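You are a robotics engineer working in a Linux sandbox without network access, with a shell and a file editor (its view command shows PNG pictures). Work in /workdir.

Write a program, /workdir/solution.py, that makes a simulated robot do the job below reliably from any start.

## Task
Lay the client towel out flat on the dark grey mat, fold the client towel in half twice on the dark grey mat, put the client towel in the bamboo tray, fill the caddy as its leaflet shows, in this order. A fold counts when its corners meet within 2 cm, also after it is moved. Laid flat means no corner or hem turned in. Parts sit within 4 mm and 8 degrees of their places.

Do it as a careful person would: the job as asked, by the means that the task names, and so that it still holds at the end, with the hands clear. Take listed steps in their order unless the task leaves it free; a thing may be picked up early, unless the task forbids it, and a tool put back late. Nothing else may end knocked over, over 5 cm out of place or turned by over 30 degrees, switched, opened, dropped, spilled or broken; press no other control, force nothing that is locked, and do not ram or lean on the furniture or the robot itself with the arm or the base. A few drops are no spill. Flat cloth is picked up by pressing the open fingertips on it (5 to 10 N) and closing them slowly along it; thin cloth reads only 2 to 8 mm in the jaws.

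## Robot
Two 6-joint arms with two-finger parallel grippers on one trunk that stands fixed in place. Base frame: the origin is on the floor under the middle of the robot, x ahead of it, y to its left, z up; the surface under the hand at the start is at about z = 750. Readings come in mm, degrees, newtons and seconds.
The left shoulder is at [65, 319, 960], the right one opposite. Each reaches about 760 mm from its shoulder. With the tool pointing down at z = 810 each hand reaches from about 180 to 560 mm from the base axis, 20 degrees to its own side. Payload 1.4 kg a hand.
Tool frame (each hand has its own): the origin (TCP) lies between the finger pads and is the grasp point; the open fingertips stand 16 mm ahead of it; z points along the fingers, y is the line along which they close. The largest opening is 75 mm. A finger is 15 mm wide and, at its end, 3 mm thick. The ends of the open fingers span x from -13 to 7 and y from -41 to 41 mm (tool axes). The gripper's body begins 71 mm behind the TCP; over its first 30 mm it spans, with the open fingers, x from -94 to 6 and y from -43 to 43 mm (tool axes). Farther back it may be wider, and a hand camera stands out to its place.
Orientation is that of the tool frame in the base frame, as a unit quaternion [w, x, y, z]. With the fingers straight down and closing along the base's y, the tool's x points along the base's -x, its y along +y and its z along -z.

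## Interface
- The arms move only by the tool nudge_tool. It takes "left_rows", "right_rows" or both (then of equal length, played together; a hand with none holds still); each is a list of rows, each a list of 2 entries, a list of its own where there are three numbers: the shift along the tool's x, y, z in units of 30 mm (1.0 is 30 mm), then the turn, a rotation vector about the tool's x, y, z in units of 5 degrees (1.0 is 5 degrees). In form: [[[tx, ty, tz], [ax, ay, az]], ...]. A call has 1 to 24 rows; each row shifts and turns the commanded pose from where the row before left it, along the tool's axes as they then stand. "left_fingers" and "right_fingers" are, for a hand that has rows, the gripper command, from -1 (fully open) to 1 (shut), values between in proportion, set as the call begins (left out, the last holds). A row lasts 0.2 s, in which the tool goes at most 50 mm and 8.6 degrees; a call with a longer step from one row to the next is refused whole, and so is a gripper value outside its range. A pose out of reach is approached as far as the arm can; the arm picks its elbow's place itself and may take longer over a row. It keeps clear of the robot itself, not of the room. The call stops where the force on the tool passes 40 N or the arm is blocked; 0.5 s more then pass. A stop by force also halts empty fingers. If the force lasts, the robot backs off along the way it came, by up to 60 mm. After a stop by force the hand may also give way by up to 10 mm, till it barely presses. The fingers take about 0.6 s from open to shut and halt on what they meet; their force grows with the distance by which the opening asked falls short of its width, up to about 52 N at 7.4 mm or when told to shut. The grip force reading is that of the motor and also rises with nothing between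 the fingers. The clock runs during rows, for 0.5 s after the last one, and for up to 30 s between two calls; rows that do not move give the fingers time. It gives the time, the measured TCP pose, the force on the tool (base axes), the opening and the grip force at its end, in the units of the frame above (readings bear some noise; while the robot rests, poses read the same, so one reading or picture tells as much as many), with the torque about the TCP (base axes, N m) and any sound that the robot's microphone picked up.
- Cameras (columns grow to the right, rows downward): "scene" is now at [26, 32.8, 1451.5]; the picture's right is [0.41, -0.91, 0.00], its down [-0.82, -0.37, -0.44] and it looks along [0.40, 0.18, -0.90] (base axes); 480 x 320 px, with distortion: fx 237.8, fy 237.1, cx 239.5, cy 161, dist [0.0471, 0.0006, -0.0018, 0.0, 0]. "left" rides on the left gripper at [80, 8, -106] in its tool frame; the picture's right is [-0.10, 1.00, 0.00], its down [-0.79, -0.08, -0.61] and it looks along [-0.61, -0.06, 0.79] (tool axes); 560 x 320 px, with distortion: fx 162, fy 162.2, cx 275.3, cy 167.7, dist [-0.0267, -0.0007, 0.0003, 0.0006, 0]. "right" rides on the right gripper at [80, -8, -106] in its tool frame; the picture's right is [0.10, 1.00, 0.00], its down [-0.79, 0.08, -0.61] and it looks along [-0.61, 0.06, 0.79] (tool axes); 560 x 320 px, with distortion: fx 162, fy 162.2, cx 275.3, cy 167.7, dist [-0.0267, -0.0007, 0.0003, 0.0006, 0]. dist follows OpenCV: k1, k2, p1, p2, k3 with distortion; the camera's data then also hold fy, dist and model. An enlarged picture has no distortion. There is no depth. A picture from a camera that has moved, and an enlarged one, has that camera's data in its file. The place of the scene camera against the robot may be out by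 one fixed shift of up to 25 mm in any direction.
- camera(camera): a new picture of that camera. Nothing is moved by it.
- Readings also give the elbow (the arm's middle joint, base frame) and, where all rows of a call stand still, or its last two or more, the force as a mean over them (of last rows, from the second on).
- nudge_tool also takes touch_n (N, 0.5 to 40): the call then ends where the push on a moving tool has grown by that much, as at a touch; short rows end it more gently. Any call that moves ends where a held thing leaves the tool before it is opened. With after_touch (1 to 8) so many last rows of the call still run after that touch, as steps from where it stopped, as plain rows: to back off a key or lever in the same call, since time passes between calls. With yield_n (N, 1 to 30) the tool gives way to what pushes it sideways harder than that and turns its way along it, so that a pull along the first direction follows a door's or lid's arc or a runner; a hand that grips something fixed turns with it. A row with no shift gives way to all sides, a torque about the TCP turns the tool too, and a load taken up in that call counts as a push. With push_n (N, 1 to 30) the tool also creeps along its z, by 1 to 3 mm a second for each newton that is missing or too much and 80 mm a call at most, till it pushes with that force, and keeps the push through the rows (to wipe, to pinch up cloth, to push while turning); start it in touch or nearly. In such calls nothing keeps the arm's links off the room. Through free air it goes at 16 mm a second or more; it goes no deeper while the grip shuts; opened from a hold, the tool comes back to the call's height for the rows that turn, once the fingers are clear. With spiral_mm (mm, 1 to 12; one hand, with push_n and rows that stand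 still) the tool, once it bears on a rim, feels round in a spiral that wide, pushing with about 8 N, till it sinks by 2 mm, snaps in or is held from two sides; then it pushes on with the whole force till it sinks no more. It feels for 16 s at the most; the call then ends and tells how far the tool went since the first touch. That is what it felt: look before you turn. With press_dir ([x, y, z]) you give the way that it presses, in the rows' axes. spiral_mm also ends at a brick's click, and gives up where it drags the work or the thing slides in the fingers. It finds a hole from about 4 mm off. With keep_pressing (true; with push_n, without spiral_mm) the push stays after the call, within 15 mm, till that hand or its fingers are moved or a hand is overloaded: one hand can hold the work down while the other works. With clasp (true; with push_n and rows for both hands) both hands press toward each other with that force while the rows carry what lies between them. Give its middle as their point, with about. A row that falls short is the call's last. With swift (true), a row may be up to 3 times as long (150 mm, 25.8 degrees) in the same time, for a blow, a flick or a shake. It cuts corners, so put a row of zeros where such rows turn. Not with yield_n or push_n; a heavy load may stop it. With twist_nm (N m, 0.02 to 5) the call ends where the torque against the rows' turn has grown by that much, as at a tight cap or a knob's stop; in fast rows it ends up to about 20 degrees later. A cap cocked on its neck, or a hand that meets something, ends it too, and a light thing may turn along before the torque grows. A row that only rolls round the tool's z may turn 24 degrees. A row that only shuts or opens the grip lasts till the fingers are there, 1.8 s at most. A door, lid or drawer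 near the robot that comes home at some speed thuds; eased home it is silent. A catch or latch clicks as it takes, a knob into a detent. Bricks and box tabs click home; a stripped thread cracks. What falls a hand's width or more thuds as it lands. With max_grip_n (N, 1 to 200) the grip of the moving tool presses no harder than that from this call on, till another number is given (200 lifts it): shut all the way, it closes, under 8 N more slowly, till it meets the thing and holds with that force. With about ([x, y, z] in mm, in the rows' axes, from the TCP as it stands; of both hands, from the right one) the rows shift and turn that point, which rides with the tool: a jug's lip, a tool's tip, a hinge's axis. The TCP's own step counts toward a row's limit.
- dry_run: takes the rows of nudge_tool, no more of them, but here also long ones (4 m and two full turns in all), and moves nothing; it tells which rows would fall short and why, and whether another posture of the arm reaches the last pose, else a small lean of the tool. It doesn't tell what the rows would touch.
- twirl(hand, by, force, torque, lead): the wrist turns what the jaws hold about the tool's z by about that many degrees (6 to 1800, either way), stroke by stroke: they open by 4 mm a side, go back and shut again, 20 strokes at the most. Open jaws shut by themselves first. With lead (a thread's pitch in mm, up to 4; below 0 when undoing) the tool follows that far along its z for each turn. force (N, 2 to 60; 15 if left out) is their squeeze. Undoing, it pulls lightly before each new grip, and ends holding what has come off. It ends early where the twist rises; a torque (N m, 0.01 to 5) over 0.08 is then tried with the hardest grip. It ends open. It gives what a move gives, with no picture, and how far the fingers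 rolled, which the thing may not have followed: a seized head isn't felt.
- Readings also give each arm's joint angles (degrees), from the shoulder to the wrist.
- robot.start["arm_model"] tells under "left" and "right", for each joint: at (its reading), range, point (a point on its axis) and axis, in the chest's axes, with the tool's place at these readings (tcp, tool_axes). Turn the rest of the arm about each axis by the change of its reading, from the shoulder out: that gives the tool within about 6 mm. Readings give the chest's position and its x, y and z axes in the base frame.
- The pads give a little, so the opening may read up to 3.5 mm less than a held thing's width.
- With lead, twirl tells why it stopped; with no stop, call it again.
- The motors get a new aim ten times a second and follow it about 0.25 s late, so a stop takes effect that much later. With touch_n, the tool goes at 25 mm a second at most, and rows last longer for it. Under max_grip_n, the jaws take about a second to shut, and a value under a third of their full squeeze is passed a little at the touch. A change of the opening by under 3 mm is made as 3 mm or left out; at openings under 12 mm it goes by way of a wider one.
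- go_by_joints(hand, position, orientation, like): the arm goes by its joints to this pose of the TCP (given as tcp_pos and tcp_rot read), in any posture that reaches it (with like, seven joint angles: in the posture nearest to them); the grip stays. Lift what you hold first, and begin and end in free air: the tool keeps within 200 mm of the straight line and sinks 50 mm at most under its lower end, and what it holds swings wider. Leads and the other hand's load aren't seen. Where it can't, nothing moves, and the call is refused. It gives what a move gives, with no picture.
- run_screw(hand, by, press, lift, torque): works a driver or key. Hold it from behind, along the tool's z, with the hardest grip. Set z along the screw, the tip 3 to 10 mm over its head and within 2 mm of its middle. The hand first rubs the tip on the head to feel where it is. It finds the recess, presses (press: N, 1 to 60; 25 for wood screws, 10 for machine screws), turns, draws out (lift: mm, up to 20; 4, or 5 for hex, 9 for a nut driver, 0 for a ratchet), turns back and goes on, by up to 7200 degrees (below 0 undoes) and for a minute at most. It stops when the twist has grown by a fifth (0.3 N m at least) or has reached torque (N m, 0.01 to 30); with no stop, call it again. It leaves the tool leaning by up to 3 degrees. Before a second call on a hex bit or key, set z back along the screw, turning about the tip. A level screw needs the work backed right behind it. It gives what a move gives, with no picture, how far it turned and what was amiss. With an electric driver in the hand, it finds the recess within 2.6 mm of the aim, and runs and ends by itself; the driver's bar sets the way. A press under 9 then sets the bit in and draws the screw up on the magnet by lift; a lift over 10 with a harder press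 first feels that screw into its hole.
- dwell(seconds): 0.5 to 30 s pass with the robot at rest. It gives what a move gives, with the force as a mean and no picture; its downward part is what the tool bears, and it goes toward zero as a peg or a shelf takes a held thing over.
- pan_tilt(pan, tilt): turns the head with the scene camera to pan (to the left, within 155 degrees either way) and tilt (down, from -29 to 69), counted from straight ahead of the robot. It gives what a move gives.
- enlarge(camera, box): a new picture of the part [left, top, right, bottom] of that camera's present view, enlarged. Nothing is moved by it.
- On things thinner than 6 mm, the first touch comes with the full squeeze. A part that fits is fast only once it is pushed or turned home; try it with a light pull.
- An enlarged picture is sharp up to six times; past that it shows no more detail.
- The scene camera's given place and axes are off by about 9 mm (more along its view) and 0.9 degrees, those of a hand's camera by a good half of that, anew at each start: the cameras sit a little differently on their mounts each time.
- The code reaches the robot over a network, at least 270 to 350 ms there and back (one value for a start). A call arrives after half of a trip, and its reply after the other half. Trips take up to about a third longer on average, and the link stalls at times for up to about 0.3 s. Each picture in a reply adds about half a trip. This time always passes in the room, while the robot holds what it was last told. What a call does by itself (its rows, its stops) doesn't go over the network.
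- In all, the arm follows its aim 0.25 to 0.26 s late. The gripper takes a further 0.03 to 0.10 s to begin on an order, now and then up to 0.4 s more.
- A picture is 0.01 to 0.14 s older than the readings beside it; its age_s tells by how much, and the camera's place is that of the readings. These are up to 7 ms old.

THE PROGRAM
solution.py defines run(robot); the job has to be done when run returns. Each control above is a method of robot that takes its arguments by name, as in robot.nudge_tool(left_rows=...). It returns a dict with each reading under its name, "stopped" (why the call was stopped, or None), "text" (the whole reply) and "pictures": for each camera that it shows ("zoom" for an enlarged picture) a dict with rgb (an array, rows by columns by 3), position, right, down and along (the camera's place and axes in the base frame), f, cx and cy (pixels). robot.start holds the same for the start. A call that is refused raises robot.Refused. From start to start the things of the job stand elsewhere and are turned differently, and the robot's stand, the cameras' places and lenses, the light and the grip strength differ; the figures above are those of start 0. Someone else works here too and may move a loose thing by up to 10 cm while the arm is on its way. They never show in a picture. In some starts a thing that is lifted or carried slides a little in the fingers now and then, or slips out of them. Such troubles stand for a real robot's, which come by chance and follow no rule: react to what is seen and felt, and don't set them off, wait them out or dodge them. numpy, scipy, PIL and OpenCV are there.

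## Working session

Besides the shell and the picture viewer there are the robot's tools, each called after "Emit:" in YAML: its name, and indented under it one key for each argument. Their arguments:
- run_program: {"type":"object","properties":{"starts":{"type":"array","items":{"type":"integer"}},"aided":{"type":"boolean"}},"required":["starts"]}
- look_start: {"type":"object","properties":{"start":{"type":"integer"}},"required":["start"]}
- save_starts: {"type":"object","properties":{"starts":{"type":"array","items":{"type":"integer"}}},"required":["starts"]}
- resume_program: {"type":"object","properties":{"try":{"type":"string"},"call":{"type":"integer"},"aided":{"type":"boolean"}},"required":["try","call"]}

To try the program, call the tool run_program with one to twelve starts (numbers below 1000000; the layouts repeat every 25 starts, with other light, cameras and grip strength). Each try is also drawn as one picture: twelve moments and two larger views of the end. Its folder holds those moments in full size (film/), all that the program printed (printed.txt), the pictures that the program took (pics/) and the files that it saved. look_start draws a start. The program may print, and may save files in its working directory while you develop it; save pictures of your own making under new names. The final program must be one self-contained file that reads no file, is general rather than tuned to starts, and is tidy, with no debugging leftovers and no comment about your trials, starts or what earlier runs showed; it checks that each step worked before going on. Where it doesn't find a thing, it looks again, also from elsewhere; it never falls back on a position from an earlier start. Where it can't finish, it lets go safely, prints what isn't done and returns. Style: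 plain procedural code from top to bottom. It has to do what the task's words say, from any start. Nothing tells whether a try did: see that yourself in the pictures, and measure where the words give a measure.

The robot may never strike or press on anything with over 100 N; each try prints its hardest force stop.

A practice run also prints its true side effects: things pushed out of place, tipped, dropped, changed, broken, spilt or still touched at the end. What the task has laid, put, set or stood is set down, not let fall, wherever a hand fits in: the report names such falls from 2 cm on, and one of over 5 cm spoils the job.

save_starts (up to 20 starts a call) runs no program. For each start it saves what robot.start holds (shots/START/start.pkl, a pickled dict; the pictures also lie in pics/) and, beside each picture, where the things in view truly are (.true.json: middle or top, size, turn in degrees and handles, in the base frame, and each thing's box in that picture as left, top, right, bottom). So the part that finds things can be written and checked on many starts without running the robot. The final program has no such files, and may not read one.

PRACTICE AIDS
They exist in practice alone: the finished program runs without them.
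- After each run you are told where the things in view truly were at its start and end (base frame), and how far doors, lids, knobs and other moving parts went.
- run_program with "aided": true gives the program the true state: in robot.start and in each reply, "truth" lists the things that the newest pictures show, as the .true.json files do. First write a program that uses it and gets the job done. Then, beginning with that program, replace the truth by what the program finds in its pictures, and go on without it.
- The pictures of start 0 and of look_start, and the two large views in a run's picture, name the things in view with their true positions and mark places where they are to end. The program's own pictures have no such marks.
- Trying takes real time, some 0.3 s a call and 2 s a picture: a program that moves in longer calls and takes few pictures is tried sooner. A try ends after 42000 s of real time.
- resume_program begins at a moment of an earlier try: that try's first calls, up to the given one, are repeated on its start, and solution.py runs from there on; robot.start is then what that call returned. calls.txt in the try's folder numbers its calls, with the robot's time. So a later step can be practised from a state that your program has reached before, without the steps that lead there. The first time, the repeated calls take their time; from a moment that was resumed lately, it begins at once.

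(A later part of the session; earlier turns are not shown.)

```bash
cd /workdir && wc -l src/*.py dev/*.py && cat src/p1_core.py
```

```text
   198 src/p1_core.py
   346 src/p2_vision.py
   268 src/p3_motion.py
    40 src/p4_grip.py
   302 src/p5_towel.py
   222 src/p6_sight.py
   296 src/p7_parts.py
    23 src/p9_main.py
    41 dev/c1.py
     7 dev/c1b.py
    13 dev/c2.py
    21 dev/c3.py
    79 dev/cad0.py
    28 dev/cal1.py
    34 dev/cal2.py
    22 dev/cal3.py
    22 dev/cal4.py
     8 dev/cal5.py
    30 dev/cal6.py
    25 dev/cal7.py
    26 dev/d1.py
    29 dev/e1.py
    10 dev/e10.py
    16 dev/e11.py
    14 dev/e12.py
    16 dev/e2.py
    20 dev/e3.py
    26 dev/e4.py
    28 dev/e5.py
    21 dev/e6.py
     6 dev/e7.py
    24 dev/e8.py
    16 dev/e9.py
    16 dev/ed.py
    13 dev/grid.py
    73 dev/hooks.py
     9 dev/lay.py
   106 dev/lib0.py
    12 dev/mont.py
     7 dev/montage.py
    62 dev/off.py
    21 dev/plan_all.py
     5 dev/r.py
    15 dev/r1.py
     6 dev/sv.py
    10 dev/t1.py
     7 dev/t10.py
     4 dev/t11.py
    22 dev/t2.py
    15 dev/t3.py
    25 dev/t4.py
     8 dev/t5.py
     6 dev/t6.py
    12 dev/t7.py
    15 dev/t8.py
    20 dev/t9.py
    65 dev/x1.py
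    60 dev/x2.py
    37 dev/x3.py
    70 dev/x4.py
     7 dev/x5.py
     7 dev/x6.py
    16 dev/x7.py
     7 dev/x8.py
    42 dev/x9.py
  3077 total
"""Spread and fold the client towel, lay it in the tray, then fill the manicure caddy.

Lengths are in mm, angles in degrees, poses are 4 x 4 matrices. The "world" frame is the base frame as fixed by
the mat in the scene camera. The arms' readings differ from it; that difference is learnt from the hand cameras.
"""
from itertools import combinations

import cv2
import numpy as np
from scipy.ndimage import gaussian_filter1d, maximum_filter1d, minimum_filter1d
from scipy.optimize import least_squares
from scipy.spatial.transform import Rotation

TABLE_Z = 750.0
BOARD_Z = 758.0
TRAY_Z = 763.5  # where its rounded rim shows as an edge
CADDY_Z = 782.0
HOLE_Z = 764.0
TRAVEL_Z = 900.0
CARRY_Z = 935.0
MAT_SIZE = (390, 470)
TRAY_SIZE = (270, 220)
BOARD_SIZE = (320, 200)
CADDY_SIZE = (184, 98)
HOLE_RADIUS = 15.4
HOLES = np.array([[-69, 24], [-23, 24], [23, 24], [69, 24], [-50, -24], [0, -24], [50, -24]], float)

SIDE = {"left": 1, "right": -1}
JOINT_RANGE = np.array([[-148, 173], [-88, 118], [2, 175], [-88, 88], [2, 178], [-118, 118]], float)
UPPER_ARM, FOREARM, WRIST_LINK = 264.0, 252.3, 74.1
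FINGER = ((16, -8, 3), (-15, -30, 9), (-42, -52, 18), (-71, -94, 30))  # along the tool: z, rear edge x, thickness
UP = np.array([0.0, 0.0, 1.0])

S = {}  # all that is known about the robot and the room


class Failed(Exception):
    """A step could not be done."""


# ---------------------------------------------------------------- geometry

def unit(v):
    v = np.asarray(v, float)
    return v / (np.linalg.norm(v, axis=-1, keepdims=True) + 1e-12)


def length(v):
    return np.linalg.norm(v, axis=-1)


def heading(v):
    return np.degrees(np.arctan2(v[1], v[0]))


def direction(angle):
    return np.array([np.cos(np.radians(angle)), np.sin(np.radians(angle))])


def wrap(angle):
    return (angle + 180) % 360 - 180


def at_height(xy, z):
    xy = np.asarray(xy, float)[..., :2]
    return np.concatenate([xy, np.full(xy.shape[:-1] + (1,), float(z))], -1)


def turn(vector):
    return cv2.Rodrigues(np.radians(np.asarray(vector, float)))[0]


def turn_vector(R):
    return Rotation.from_matrix(R).as_rotvec(degrees=True)


def pose(position, R=None):
    T = np.eye(4)
    T[:3, 3] = position
    if R is not None:
        T[:3, :3] = R
    return T


def flat_pose(place, z):
    return pose([place[0], place[1], z], turn([0, 0, place[2]]))


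def tool_pose(position, yaw, pitch=0.0, roll=0.0):
    """Fingers down and the camera facing along yaw; pitch swings the fingertips forward."""
    return pose(position, turn([0, 0, yaw]) @ np.diag([-1.0, 1, -1]) @ turn([0, -pitch, 0]) @ turn([roll, 0, 0]))


def apply(T, points):
    return np.asarray(points, float) @ T[:3, :3].T + T[:3, 3]


def shifted(T, by):
    return pose(T[:3, 3] + by, T[:3, :3])


def offset(T, change):
    """T shifted by change[:3] and turned about its own origin by change[3:], both in the base's axes."""
    return pose(T[:3, 3] + change[:3], turn(change[3:6]) @ T[:3, :3])


def difference(A, B):
    """The change that takes A to B."""
    return np.r_[B[:3, 3] - A[:3, 3], turn_vector(B[:3, :3] @ A[:3, :3].T)]


# ---------------------------------------------------------------- the arms and the errors of their readings

def solve_arm(hand, T):
    """Joint angles for a tool pose, the room left to their limits (negative: out of reach) and the links' frames."""
    side, R = SIDE[hand], T[:3, :3]
    foot = np.array([60.0, 300 * side, 960])
    wrist = T[:3, 3] - R @ [44.3, 0, 166.3]
    out = unit((wrist - foot) * [1, 1, 0])
    across = np.array([-out[1], out[0], 0])
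    link = unit(R[:, 2] - across * (R[:, 2] @ across))
    link_angle = np.arctan2(link @ out, link[2]) % (2 * np.pi)
    level = out * link[2] - UP * (link @ out)
    shoulder, knuckle = foot + 20 * out, wrist - WRIST_LINK * link
    span = length(knuckle - shoulder)
    bend = np.arccos(np.clip((span ** 2 - UPPER_ARM ** 2 - FOREARM ** 2) / (2 * UPPER_ARM * FOREARM), -1, 1))
    lean = (np.arctan2((knuckle - shoulder) @ out, (knuckle - shoulder)[2])
            - np.arctan2(FOREARM * np.sin(bend), UPPER_ARM + FOREARM * np.cos(bend)))
    swing = np.arccos(np.clip(-side * R[:, 2] @ across, -1, 1))
    spin = side * np.arctan2(level @ R[:, 1], level @ R[:, 0])
    joints = np.degrees([-side * np.arctan2(out[1], out[0]), lean, bend, link_angle - lean - bend, swing, spin])
    joints += [0, 0, 13.76, -13.76, 0, 0]
    room = min((joints - JOINT_RANGE[:, 0]).min(), (JOINT_RANGE[:, 1] - joints).min(), UPPER_ARM + FOREARM - span)
    elbow = shoulder + UPPER_ARM * (out * np.sin(lean) + UP * np.cos(lean))
    frames = [(foot, np.array([[1.0, 0, 0], [0, 0, -1], [0, 1, 0]]))]
    for origin, angle in ((shoulder, 0), (elbow, lean), (knuckle, lean + bend)):
        frames.append((origin, np.c_[out, across, UP] @ turn([0, np.degrees(angle), 0])))
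    frames += [(wrist, np.c_[link, level, across]), (wrist, R[:, [1, 2, 0]])]
    return joints, room, frames


def error_terms(hand, T):
    """How a typical flaw of each link would displace the tool at the read pose T (each joint turns about y)."""
    joints, _, frames = solve_arm(hand, T)
    blocks = []
    for (origin, R), shift, tilt, zero in zip(frames, (20, 3, 3, 3, 2, 2), (1, .5, .5, .5, .5, .8), (2, 1.5, 1.5, 3, 2, 2)):
        axes = R * [tilt, zero, tilt]
        lever = np.radians(np.cross(axes.T, T[:3, 3] - origin).T)
        blocks.append(np.block([[R * shift, lever], [np.zeros((3, 3)), axes]]))
    return joints, np.hstack(blocks)


def error_covariance(a, b):
    nearness = np.exp(-0.5 * np.sum(((a[0] - b[0]) / [30, 30, 40, 40, 40, 90]) ** 2))
    play = np.array([.6, .6, .4, .12, .12, .15]) * (a is b)
    return a[1] @ b[1].T + np.diag(nearness * np.array([2, 2, 2, .25, .25, .25]) ** 2 + play ** 2)


def learn_error(hand, T, weights, values):
    """Add a sighting: at the read pose T, weights @ error = values, with noise of unit size."""
    seen = S["sightings"][hand]
    seen.append((error_terms(hand, T), weights, values))
    K = np.block([[wa @ error_covariance(a, b) @ wb.T for b, wb, _ in seen] for a, wa, _ in seen])
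    S["error_fit"][hand] = np.linalg.inv(K + np.eye(len(K))), np.concatenate([v for _, _, v in seen])


def expected_error(hand, T):
    """Mean and covariance of the change from the read pose T to the pose in the world."""
    here, seen = error_terms(hand, T), S["sightings"][hand]
    if not seen:
        return np.zeros(6), error_covariance(here, here)
    inverse, values = S["error_fit"][hand]
    k = np.hstack([error_covariance(here, there) @ weights.T for there, weights, _ in seen])
    gain = k @ inverse
    return gain @ values, error_covariance(here, here) - gain @ k.T


def to_world(hand, T):
    return offset(T, expected_error(hand, T)[0])


def to_reading(hand, T):
    guess = offset(T, -expected_error(hand, T)[0])
    return offset(T, -expected_error(hand, guess)[0])


def read_pose(hand):
    w, x, y, z = S["reply"][hand + "_tcp_rot"]
    return pose(S["reply"][hand + "_tcp_pos"], Rotation.from_quat([x, y, z, w]).as_matrix())


def hand_pose(hand):
    return to_world(hand, read_pose(hand))


def opening(hand):
    return S["reply"][hand + "_width"]
```

```bash
cd /workdir && cat src/p3_motion.py
```

```text
# ---------------------------------------------------------------- moving the arms

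def act(control, **arguments):
    reply = getattr(S["robot"], control)(**arguments)
    if "left_tcp_pos" in reply:
        S["reply"] = reply
    record(control, arguments, reply)  # dev
    return reply


def outward(hand, position):
    """The heading from an arm's foot to a position."""
    return heading(np.asarray(position)[:2] - [60, 300 * SIDE[hand]])


def leaning_pose(point, yaw, lean=(0, 0), ahead=0.0):
    """The tool turned to yaw, its fingertips swung towards the vector lean; point lies ahead of the TCP."""
    R = turn([lean[1], -lean[0], 0]) @ tool_pose(UP, yaw)[:3, :3]
    return pose(point - ahead * R[:, 2], R)


def yaw_and_lean(hand, T):
    """The reverse of leaning_pose, with the yaw counted as the wrist has to turn."""
    lean = unit(T[:2, 2]) * np.degrees(np.arccos(np.clip(-T[2, 2], -1, 1)))
    out = outward(hand, T[:3, 3])
    return np.r_[out + wrap(heading(-turn([-lean[1], lean[0], 0]) @ T[:3, 0]) - out), lean]


def blend(hand, A, B, share):
    angles = (1 - share) * yaw_and_lean(hand, A) + share * yaw_and_lean(hand, B)
    return leaning_pose((1 - share) * A[:3, 3] + share * B[:3, 3], angles[0], angles[1:])


def in_reach(hand, T, margin=3.0):
    return solve_arm(hand, to_reading(hand, T))[1] > margin


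def lean_until(hand, T, good):
    """T, leaning outward about the fingertips as far as it takes to become good."""
    yaw, *lean = yaw_and_lean(hand, T)
    tip = apply(T, [0, 0, 16])
    out = outward(hand, tip)
    for extra in range(85):
        T = leaning_pose(tip, np.clip(yaw, out - 125 + extra, out + 125 - extra), lean + extra * direction(out), 16)
        if good(T):
            return T
    raise Failed("the %s arm cannot reach that far" % hand)


def eased(hand, T):
    error = expected_error(hand, T)[0]
    return lean_until(hand, T, lambda P: solve_arm(hand, offset(P, -error))[1] > 3)


def plan_rows(paths, step, soft):
    """The commanded poses, row by row, that take the hands through their poses in the world together."""
    aims = {hand: [S["aim"][hand]] for hand in paths}
    for goals in zip(*paths.values()):
        legs = {hand: (aims[hand][-1], offset(to_reading(hand, T), S["trim"][hand])) for hand, T in zip(paths, goals)}
        count = int(max(max(length(B[:3, 3] - A[:3, 3]) / step, length(yaw_and_lean(hand, B) - yaw_and_lean(hand, A)) / 5.5)
                        for hand, (A, B) in legs.items())) + 1
        for hand, (A, B) in legs.items():
            aims[hand] += [lean_until(hand, blend(hand, A, B, (k + 1) / count), lambda T: solve_arm(hand, T)[1] > -0.5)
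                           for k in range(count)]
    last = max(length(poses[-1][:3, 3] - poses[-2][:3, 3]) for poses in aims.values())
    while soft and last > 0.8:
        last /= 2
        for hand, poses in aims.items():
            poses.insert(-1, blend(hand, poses[-2], poses[-1], 0.5))
    return aims


def move(paths, step=30, hold=0, width=None, soft=False, **options):
    """Take one or both hands through poses in the world, if soft with a slow end. Returns whether they met a touch."""
    paths = {hand: path if isinstance(path, list) else [path] for hand, path in paths.items()}
    aims = {hand: poses + poses[-1:] * hold for hand, poses in plan_rows(paths, step, soft).items()}
    S["goal"].update({hand: path[-1] for hand, path in paths.items()})
    for first in range(0, min(map(len, aims.values())) - 1, 24):
        arguments = dict(options)
        for hand in aims:
            part = aims[hand][first:first + 25]
            steps = [np.linalg.inv(A) @ B for A, B in zip(part, part[1:])]
            arguments[hand + "_rows"] = [[(D[:3, 3] / 30).tolist(), (turn_vector(D[:3, :3]) / 5).tolist()] for D in steps]
            if width is not None:
                arguments[hand + "_fingers"] = float(1 - width / 37.5)
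        reply = act("nudge_tool", **arguments)
        for hand in aims:
            part = aims[hand][first:first + 25]
            S["aim"][hand] = part[-1]
            if reply["stopped"] or "push_n" in options or "out of reach" in reply["text"]:
                follow_stop(hand, part)
        if reply["stopped"]:
            if "as much as was asked" not in reply["stopped"] and "spiral_mm" not in options:
                raise Failed("a move was stopped: " + reply["stopped"])
            return True
    return False


def follow_stop(hand, aims):
    """Work out where the commanded pose has ended up when a call did not simply play its rows."""
    here = read_pose(hand)
    near = min((blend(hand, A, B, share) for A, B in zip(aims, aims[1:]) for share in (0, .25, .5, .75, 1)),
               key=lambda T: length(difference(T, here)))
    S["aim"][hand] = shifted(near, UP * (here[2, 3] - near[2, 3]))
    S["goal"][hand] = to_world(hand, offset(S["aim"][hand], -S["trim"][hand]))
    S["adrift"][hand] = True


def shift(hands, by, **options):
    return move({hand: shifted(S["goal"][hand], by) for hand in hands}, **options)


def settle(hands, tolerance=1.5, tries=3):
    """Trim the commands until the soft joints have really brought the hands to their goals."""
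    for _ in range(tries):
        misses = {hand: difference(hand_pose(hand), S["goal"][hand]) for hand in hands}
        off = [hand for hand in hands if length(misses[hand][:3]) > tolerance or length(misses[hand][3:]) > 1.5 * tolerance]
        if not off:
            return
        for hand in off:
            S["trim"][hand] = np.clip(S["trim"][hand] + 0.9 * misses[hand], -TRIM_LIMIT, TRIM_LIMIT)
        shift(off, 0, hold=1)


def steady(hand):
    """Give a far stretched arm time to stop swinging."""
    for _ in range(3 if S["reply"][hand + "_joint angles"][3] < 72 else 0):
        before = read_pose(hand)
        act("dwell", seconds=0.5)
        if length(difference(before, read_pose(hand))[:3]) < 0.4:
            return
        note("      swinging", difference(before, read_pose(hand))[:3], S["reply"][hand + "_joint angles"])  # dev


def come_down(hand, T, point, tolerance):
    """Bring a point of the tool exactly to its place. The same run-in is repeated, so that friction acts the same each time."""
    for gain in (1, 0.7, 0.5, 0):
        if S["goal"][hand][2, 3] < T[2, 3] + 8:
            move({hand: shifted(T, 12 * UP)}, step=7)
        move({hand: [shifted(T, z * UP) for z in (8, 4, 0)]}, step=14, soft=True)
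        steady(hand)
        miss = apply(T, point) - apply(hand_pose(hand), point)
        note("   come", -miss, true_miss())  # dev
        if length(miss * [1, 1, 0.5]) < tolerance:
            return
        if length(miss) > 14:
            raise Failed("something is in the %s hand's way" % hand)
        S["trim"][hand] = np.clip(S["trim"][hand] + gain * difference(hand_pose(hand), T), -TRIM_LIMIT, TRIM_LIMIT)


def travel(hand, T, width=None, z=TRAVEL_Z):
    """Bring a hand to a pose over everything that stands on the table: up, across and down."""
    start = S["goal"][hand]
    S["trim"][hand] = np.zeros(6)
    if start[2, 3] < z - 1:
        move({hand: raised(hand, start, z)})
    if S["adrift"][hand]:
        x, y, z, w = Rotation.from_matrix(S["aim"][hand][:3, :3]).as_quat()
        act("go_by_joints", hand=hand, position=S["aim"][hand][:3, 3].tolist(), orientation=[w, x, y, z],
            like=S["reply"][hand + "_joint angles"])
        S["adrift"][hand] = False
    start, above = S["goal"][hand], raised(hand, T, z)
    foot, path = np.array([60, 300 * SIDE[hand]]), []
    for share in np.linspace(0, 1, 2 + int(abs(outward(hand, above[:3, 3]) - outward(hand, start[:3, 3])) / 25))[1:]:
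        angle, radius = ((1 - share) * a + share * b for a, b in ([outward(hand, P[:3, 3]) for P in (start, above)],
                                                                  [length(P[:2, 3] - foot) for P in (start, above)]))
        path.append(blend(hand, start, above, share))
        path[-1][:2, 3] = foot + radius * direction(angle)
    move({hand: [eased(hand, P) for P in path + [T]]}, step=42, width=width, soft=True)


def raised(hand, T, z):
    return eased(hand, shifted(T, UP * max(0, z - T[2, 3])))


def drawn_back(T, z):
    """T drawn back along the fingers to a height, so that the hand's camera has T's place in view."""
    rise = max(0, z - T[2, 3])
    back = -T[:2, 2] * rise / max(-T[2, 2], 0.3)
    return shifted(T, at_height(unit(back) * min(length(back), 70), rise))


def park(hands=("right", "left")):
    """Take the hands out of the scene camera's view of the table."""
    for hand in hands:
        if length(difference(S["goal"][hand], PARKED[hand])) > 5:
            travel(hand, PARKED[hand])


TRIM_LIMIT = np.array([15, 15, 15, 3, 3, 3])
PARKED = {"left": tool_pose([60, 620, 980], 90), "right": tool_pose([290, -330, 980], 0)}


# ---------------------------------------------------------------- looking

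def look(camera):
    if camera != "scene":
        steady(camera)
    view = prepare(camera, act("camera", camera=camera)["pictures"][camera])
    keep(view)  # dev
    return view


def zoom(view, points, least=0):
    """An enlarged picture of the part of a view that holds the points."""
    size = np.array(view["rgb"].shape[1::-1])
    pixels = np.clip(project(view, np.reshape(points, (-1, 3))), 0, size)
    half = size / 2 * np.clip(max((np.ptp(pixels, axis=0) / size).max(), least / size[0]), 1 / 6, 1)
    middle = np.clip((pixels.min(0) + pixels.max(0)) / 2, half, size - half)
    reply = act("enlarge", camera=view["camera"], box=[int(v) for v in np.r_[middle - half, middle + half]])
    close = prepare(view["camera"], reply["pictures"]["zoom"])
    keep(close)  # dev
    return close


def box_around(name, margin):
    points, _, z = RIMS[name]
    return apply(flat_pose(S[name], z), at_height(SQUARE * (points[:, :2].max(0) + margin), 0))


SQUARE = np.array([[-1.0, -1], [1, -1], [1, 1], [-1, 1]])


def survey_table():
    """Find the mat, the tray and the caddy with the scene camera, and correct that camera by them."""
    park()
    for pan, tilt in ((32, 56), (24, 52), (40, 58), (30, 62)):
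        act("pan_tilt", pan=pan, tilt=tilt)
        view, scores = look("scene"), []
        for name, yaws, cell, band in (("mat", range(-10, 11), 3, 8), ("tray", range(-90, 90, 3), 3, 6),
                                       ("caddy", range(-180, 180, 4), 2.5, 5)):
            S[name], score = search_flat(view, name, yaws, cell, band)
            scores.append(score)
        note("survey", S["mat"], S["tray"], S["caddy"], np.array(scores) * 100)  # dev
        if min(scores) > 0.2 and fit_scene_camera([zoom(view, box_around(name, 25)) for name in ("mat", "tray", "caddy")]):
            map_regions(prepare("scene", view))
            return
    raise Failed("the mat, the tray and the caddy were not all found")


def find_again(view, name):
    """Follow the tray or the caddy to where it now stands, with the scene camera."""
    place, score = search_flat(view, name, S[name][2] + np.arange(-60, 61, 4), 2.5, 5)
    note("again", name, S[name], place, score)  # dev
    if score < 0.15:
        raise Failed("the %s is not in sight" % name)
    S[name] = place
    close = zoom(view, box_around(name, 25))
    S[name] = place + fit_edges([close], lambda change: (close["pose"], {name: place + change}),
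                                np.diag([5.0, 5, 3]) ** 2, (9, 6, 4, 3))[0]


def calibrate_hand(hand, stations):
    """Take pictures from several poses over the mat to learn the camera's seat and the arm's errors."""
    views, changes = [], []
    for x, y, z, yaw, pitch in stations:
        travel(hand, tool_pose([x, y, z], yaw, pitch), width=75)
        views.append(look(hand))
        changes.append(fit_camera_mount(zoom(views[-1], hand_pose(hand)[:3, 3], least=170), opening(hand)))
    changes = np.array([change for change in changes if change is not None])
    if len(changes) == 0:
        raise Failed("the %s hand's fingertips do not show" % hand)
    agreeing = max((changes[length(changes - change) < 3] for change in changes), key=len)
    S["mount"][hand] = offset(S["given_mount"][hand], np.median(agreeing, 0))
    views.sort(key=lambda view: -fit_hand(view)[0])
    if sum(locate_hand(view) for view in views) < 150:
        raise Failed("the %s hand could not be located" % hand)
```

```bash
cd /workdir && cat src/p5_towel.py
```

```text
# ---------------------------------------------------------------- the towel

TOWEL_SIZE = np.array([285.0, 390.0])
INSET = 20.0  # how far inside a corner the cloth is pinched


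def towel_outline(view, z):
    """The towel's outline at a height, anticlockwise, with a point every mm."""
    origin = np.array([120, -400])
    ground = at_height(np.stack(np.meshgrid(np.arange(600), np.arange(1050), indexing="ij"), -1) + origin, z)
    mask = has_colour(sample(view["image"], project(view, ground)), "towel").astype(np.uint8)
    mask = biggest_patch(cv2.morphologyEx(mask, cv2.MORPH_OPEN, np.ones((3, 3), np.uint8)))
    if mask.sum() < 5000:
        raise Failed("the towel is not in sight")
    rough = max(cv2.findContours(mask.astype(np.uint8), cv2.RETR_EXTERNAL, cv2.CHAIN_APPROX_NONE)[0], key=len)
    rough = gaussian_filter1d(rough[:, 0, ::-1] + origin + 0.0, 1.5, axis=0, mode="wrap")
    rough = rough if cv2.contourArea(rough.astype(np.float32), True) > 0 else rough[::-1]
    way = np.r_[0, np.cumsum(length(np.diff(rough, axis=0)))]
    return np.stack([np.interp(np.arange(way[-1]), way, values) for values in rough.T], 1)


def find_tips(outline):
    """The outline's pointed places, each with its angle and the heading from there into the cloth."""
    before, after = (heading((np.roll(outline, shift_by, 0) - outline).T) for shift_by in (35, -35))
    angles = (before - after) % 360
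    return [{"at": outline[k], "angle": angles[k], "inward": after[k] + angles[k] / 2}
            for k in np.flatnonzero((angles < 135) & (angles == minimum_filter1d(angles, 61, mode="wrap")))]


def see_towel(tag="", z=TABLE_Z + 4):
    view = look("scene")
    view = zoom(view, at_height(towel_outline(view, z)[::10, None] + 30 * SQUARE, z))
    outline = towel_outline(view, z)
    towel = {"view": view, "outline": outline, "tips": find_tips(outline),
             "share": cv2.contourArea(outline.astype(np.float32)) / TOWEL_SIZE.prod()}
    tw(tag); note("SEEN", towel["share"], [(t["at"].round().astype(int).tolist(), int(t["angle"])) for t in towel["tips"]]); save(tag, view, true_corners() if DEV["truth"] else None)  # dev
    return towel


def hem_share(view, a, b):
    """Along how much of the way from a to b a hem shows, on the table or on top of other cloth."""
    across = direction(heading(b - a) + 90)
    strip = np.linspace(a, b, int(length(b - a) / 2))[:, None] + np.arange(-32, 33)[:, None] * across
    colours = np.nan_to_num(sample(view["image"], project(view, at_height(strip, TABLE_Z + 6))))
    shade = np.log(colours[..., 1] + 0.05) + has_colour(colours, "towel")
    edge = np.minimum(abs(np.gradient(gaussian_filter1d(shade, 1.5, axis=0), axis=1)) / 0.025, 1)
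    total = np.where(abs(np.arange(-32, 33)) < 10, 0.0, -99)
    for row in edge:
        total = row + np.maximum(total, maximum_filter1d(total, 3) - 0.2)
    return total[23:42].max() / len(edge)


def free_hems(towel):
    """Pairs of tips (right, left) with a long hem between them, the fullest and cleanest first."""
    found = []
    for a, b in combinations(sorted(towel["tips"], key=lambda tip: length(tip["at"] - [60, -300])), 2):
        share = length(a["at"] - b["at"]) / TOWEL_SIZE[1]
        if 0.84 < share < 1.05:
            oddness = sum(min(max(abs(tip["angle"] - 97) - 7, 0), abs(tip["angle"] - 55)) for tip in (a, b))
            found.append((hem_share(towel["view"], a["at"], b["at"]) - 3 * max(1 - share, 0) - oddness / 200, a, b))
    return sorted(found, key=lambda hem: -hem[0])


def corners_of(outline):
    """The four corners of a towel that lies about square to the robot: near right, far right, far left, near left."""
    angle = (cv2.minAreaRect(outline.astype(np.float32))[2] + 45) % 90 - 45
    return outline[np.argmax(outline @ direction(angle + np.array([-135, -45, 45, 135])), 0)]


def lies_flat(towel):
    """Whether the towel lies across the mat in its full size, with four square corners and straight hems."""
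    corners = corners_of(towel["outline"])
    sides = length(np.roll(corners, -1, 0) - corners)
    square = [any(length(tip["at"] - corner) < 10 and 72 < tip["angle"] < 108 for tip in towel["tips"]) for corner in corners]
    dent = max(abs(cv2.pointPolygonTest(corners.astype(np.float32), point, True)) for point in towel["outline"][::3])
    note("FLAT?", corners.ravel(), sides, square, dent, beyond_edge("mat", MAT_SIZE, corners).max())  # dev
    return all(square) and all(sides > np.tile(TOWEL_SIZE, 2) - 18) and dent < 15 and beyond_edge("mat", MAT_SIZE, corners).max() < 8


def cloth_pose(hand, xy, yaw, freedom=90):
    """A free pose in reach with the open fingertips on the table at xy, as upright and as near to a wished yaw as can be.

    Gives how far it is from the wish, and the pose."""
    tip, points, solids, out = at_height(xy, TABLE_Z), gripper_points(70), obstacles(), outward(hand, xy)
    error = expected_error(hand, eased(hand, leaning_pose(tip, out, ahead=16)))[0]
    options = [(abs(extra) + 1.5 * abs(pitch) + 0.1 * abs(yaw + extra - out), yaw + extra, pitch)
               for extra in range(-freedom, freedom + 1, 10) for pitch in range(-20, 46, 5) if abs(yaw + extra - out) < 140]
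    for cost, angle, pitch in sorted(options):
        T = leaning_pose(tip, angle, pitch * direction(angle), 16)
        if all(solve_arm(hand, offset(shifted(T, z * UP), -error))[1] > 6 for z in (-10, 60)) and clearance(apply(T, points), solids) > 6:
            return cost, T
    return np.inf, None


def plan_pinch(hand, start, yaw, end, rotation):
    """The poses in which a hand pinches the cloth at start, square to yaw, and lets it go at end after turning by about rotation."""
    plans = []
    for wish in outward(hand, start) + wrap(yaw + np.array([0, 180]) - outward(hand, start)):
        cost, first = cloth_pose(hand, start, wish)
        if first is not None:
            more, last = (0, None) if end is None else cloth_pose(hand, end, yaw_and_lean(hand, first)[0] + rotation, 180)
            plans.append((cost + 0.7 * more, first, last))
    cost, first, last = min(plans, key=lambda plan: plan[0], default=(np.inf, None, None))
    if cost == np.inf:
        raise Failed("the %s hand has no room at the towel" % hand)
    return first, last


def pinch(hand, T, width=70):
    """Press the open fingertips on the cloth and close them along it."""
    travel(hand, shifted(T, 90 * UP), width=75)
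    locate_hand(look(hand))
    move({hand: shifted(T, 22 * UP)}, width=width, soft=True)
    settle([hand], 2)
    move({hand: shifted(T, -12 * UP)}, step=4, touch_n=6)
    a = difference(T, hand_pose(hand))[:3]  # dev
    down = (-T[2, :3]).tolist()
    shift([hand], 0, hold=3, push_n=DEV.get("push", 7), press_dir=down, keep_pressing=True)
    b = difference(T, hand_pose(hand))[:3]  # dev
    shift([hand], 0, hold=7, width=0, push_n=DEV.get("push", 7), press_dir=down, max_grip_n=200)
    note("pinch", hand, T[:3, 3], yaw_and_lean(hand, T), a, b, "shut", difference(T, hand_pose(hand))[:3], "w", opening(hand))  # dev
    check_hold([hand])


def holds_cloth(hand):
    return 0.8 < opening(hand) < 25


def check_hold(hands):
    for hand in hands:
        if not holds_cloth(hand):
            raise Failed("the %s hand has no hold on the towel" % hand)


def inside(tip):
    return tip["at"] + INSET * direction(tip["inward"])


def take_hem(tips, ends, side):
    """Pinch the corners at both ends of a hem. Gives the poses in which to let them go at the ends.

    The cloth is then to lie beyond the hem (side 1) or before it (side -1)."""
    plans = {}
    for hand, other in (("right", "left"), ("left", "right")):
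        along = heading(tips[other]["at"] - tips[hand]["at"])
        slant = wrap(tips[hand]["inward"] - along)
        rotation = wrap(heading(ends[other] - ends[hand]) - along) - DEV.get("k", 2) * slant * (slant * side * SIDE[hand] < 0)
        plans[hand] = plan_pinch(hand, inside(tips[hand]), tips[hand]["inward"], ends[hand], rotation)
        note("plan", hand, rotation, yaw_and_lean(hand, plans[hand][0]), yaw_and_lean(hand, plans[hand][1]))  # dev
    for hand in plans:
        pinch(hand, plans[hand][0])
    return {hand: plans[hand][1] for hand in plans}


def fingertips(hand):
    return apply(hand_pose(hand), [0, 0, 16])


def aloft(hand, xy, height, yaw, lean=(0, 0)):
    """A pose in reach with the fingertips at a height over the table."""
    return eased(hand, leaning_pose(at_height(xy, TABLE_Z + height), outward(hand, xy) + wrap(yaw - outward(hand, xy)), lean, 16))


def let_go(hands, width):
    shift(hands, 0, hold=2, width=width)
    shift(hands, 50 * UP, step=15)


def smooth_down(lasts):
    """Set the pinched cloth down and let it go by stroking the fingertips apart on it."""
    move({hand: shifted(T, max(12, DEV.get("zrel", 1)) * UP) for hand, T in lasts.items()}, step=10, soft=True)
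    settle(list(lasts), 3, 2)
    move({hand: shifted(T, DEV.get("zrel", 1) * UP) for hand, T in lasts.items()}, step=5, hold=1)
    note("down", *[difference(T, hand_pose(hand))[:3] for hand, T in lasts.items()])  # dev
    let_go(list(lasts), 70)


def lay_out(lasts, depth):
    """Lift the towel till it hangs by depth from two held corners, and draw it down on to the table towards the robot."""
    first, last = ({hand: yaw_and_lean(hand, poses[hand]) for hand in SIDE} for poses in (S["goal"], lasts))
    ends = {hand: apply(lasts[hand], [0, 0, 16])[:2] for hand in SIDE}
    a, b, along = fingertips("right")[:2], fingertips("left")[:2], ends["left"] - ends["right"]
    run_in = depth + 70
    before = np.r_[(a + b) / 2, length(b - a), heading(along) + wrap(heading(b - a) - heading(along))]
    after = np.r_[ends["right"] + along / 2 + [run_in, 0], length(along), heading(along)]
    paths = {hand: [raised(hand, S["goal"][hand], TABLE_Z + 80)] for hand in SIDE}
    for share, height in ((0, 220), (0, depth + 40), (1 / 3, depth + 50), (2 / 3, depth + 50), (1, depth + 30)):
        x, y, span, angle = before + share * (after - before)
        for hand in SIDE:
            yaw = first[hand][0] + share * (last[hand][0] - first[hand][0])
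            paths[hand].append(aloft(hand, [x, y] + SIDE[hand] * span / 2 * direction(angle), height, yaw))
    move(paths, step=22, hold=5)
    v = look("scene"); tw("sheet"); save("sheet", zoom(v, [at_height(ends[h] + [run_in, 0], z) for h in SIDE for z in (750, 820 + depth)])); note("F", S["reply"]["left_ft_force"], S["reply"]["right_ft_force"], opening("left"), opening("right"))  # dev
    check_hold(SIDE)
    way = (DEV.get("way", (0, 0)) + np.array([run_in - 5, depth]), (depth - 50, depth - 75), (70, 45), (20, 17 + DEV.get("zrel", 1)))
    move({hand: [aloft(hand, ends[hand] + [ahead, 0], height, last[hand][0], last[hand][1:] * (ahead < 100)) for ahead, height in way]
          for hand in SIDE}, step=20)
    smooth_down(lasts)


def work_edge():
    """The right end of the room that it takes to spread the towel."""
    return min(-50, S["mat"][1] - 290)


def spread_by_diagonal(towel):
    """Hang the towel from one corner, take the lowest corner too and lay it down as a triangle, where a whole hem lies free."""
    middle, y, way = towel["outline"].mean(0), work_edge(), direction(60)
    tips = [tip for tip in towel["tips"] if length(tip["at"] - [60, 300]) < 640]
    if not tips:
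        raise Failed("no corner of the towel shows")
    tip = max(tips, key=lambda tip: length(tip["at"] - middle) + tip["at"] @ [.5, .15] - tip["angle"])
    first, left = plan_pinch("left", inside(tip), tip["inward"], (S["stand"] + 270, y + 455), wrap(-85 - tip["inward"]))
    pinch("left", first)
    yaw, foot = yaw_and_lean("left", first)[0], np.array([305, y + 30])
    over = np.clip(middle + [60, 0], [330, 0], [480, S["mat"][1]])
    move({"left": [raised("left", S["goal"]["left"], TABLE_Z + 80), aloft("left", over, 300, yaw), aloft("left", over, 510, yaw / 2)]}, step=25)
    check_hold(["left"])
    move({"left": aloft("left", foot, 510, yaw / 2)}, step=15, hold=5)
    move({"left": [aloft("left", foot + far * way, height, yaw / 2) for far, height in ((0, 460), (220, 300), (390, 220))]}, step=20, hold=2)
    check_hold(["left"])
    tip = min(see_towel("tail")["tips"], key=lambda tip: tip["at"] @ way)
    first, right = plan_pinch("right", inside(tip), tip["inward"], (S["stand"] + 300, y + 10), wrap(95 - tip["inward"]))
    pinch("right", first)
    lay_out({"right": right, "left": left}, 230)


def spread_by_hem(right, left):
    """Take the towel by the two ends of a long hem and lay it out across the mat."""
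    x, y = S["mat"][:2] - np.divide(MAT_SIZE, 2)
    y = np.clip(box_around("caddy", 0)[:, 1].min() - TOWEL_SIZE[1] - 15, y + 5, y + 20)
    end = np.array([x + 60, y]) + 0.7 * INSET
    span = min(length(inside(left) - inside(right)) + 15, TOWEL_SIZE[1] - 1.5 * INSET)
    lay_out(take_hem({"right": right, "left": left}, {"right": end, "left": end + [0, span]}, 1), TOWEL_SIZE[0])


def put_towel_down():
    """After a mishap: lay down what the hands still hold of the towel."""
    hands = [hand for hand in SIDE if holds_cloth(hand) and fingertips(hand)[2] > TABLE_Z + 40]
    for hand in SIDE:
        if hand not in hands and S["goal"][hand] is not PARKED[hand]:
            let_go([hand], 50)
            park([hand])
    ends = {"right": (300, work_edge() + 130), "left": (300, work_edge() + 130 + 90 * len(hands) ** 2)}
    if hands:
        move({hand: [aloft(hand, np.add(ends[hand], [ahead, 0]), height, 0) for ahead, height in ((200, 330), (0, 15))] for hand in hands}, step=20)
        let_go(hands, 50)


def spread_towel():
    """Lay the towel out flat on the mat. Gives its corners."""
    hem_tries = 0
    for _ in range(12):
        park()
        towel = see_towel("state")
        checkpoint("u%d" % (_ + DEV.get("u0", 0))); assert _ < DEV.get("spreads", 99) or lies_flat(towel)  # dev
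        if lies_flat(towel):
            return corners_of(towel["outline"])
        hems = free_hems(towel) if towel["share"] > (0.7 if hem_tries else 0.35) and hem_tries < 4 else []
        note("hems", [(round(s, 2), a["at"].round(), b["at"].round()) for s, a, b in hems[:3]])  # dev
        hem_tries = hem_tries + 1 if hems and hems[0][0] > 0.3 else 0
        try:
            if hem_tries:
                spread_by_hem(*hems[0][1:])
            else:
                spread_by_diagonal(towel)
        except Failed as trouble:
            print("Trying again, because", trouble)
            note("TROUBLE", trouble)  # dev
            put_towel_down()
    raise Failed("the towel does not lie flat")


def slide_tray(place):
    """Take the tray by its right rim and slide it to a place."""
    def grip(at, z):
        return leaning_pose(apply(flat_pose(at, z), [0, 3 - TRAY_SIZE[1] / 2, 0]), at[2], ahead=16)

    S["regions"].pop("tray", None)
    for _ in range(4):
        travel("right", shifted(grip(S["tray"], TABLE_Z + 150), [30, 60, 0]), width=75)
        find_again(look("right"), "tray")
        if length((S["tray"] - place) * [1, 1, 2]) < 15:
            return
        move({"right": [grip(S["tray"], TABLE_Z + z) for z in (60, 30)]}, width=36, soft=True)
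        settle(["right"], 2)
        move({"right": grip(S["tray"], TABLE_Z - 12)}, step=4, touch_n=6)
        z = fingertips("right")[2] + 3
        move({"right": grip(S["tray"], z)}, width=0, hold=4, max_grip_n=200)
        note("tray", S["tray"], place, z, opening("right"))  # dev
        if 1 < opening("right") < 15:
            move({"right": grip(place, z)}, step=14, hold=1)
            S["tray"] = np.array(place)
        let_go(["right"], 30)
    raise Failed("the tray could not be slid")


def make_room():
    """Slide the tray off the mat for the time that the towel is spread."""
    S["tray_home"] = S["tray"]
    slide_tray(S["tray"] - [0, max(0, box_around("tray", 0)[:, 1].max() - work_edge() + 60), 0])
```

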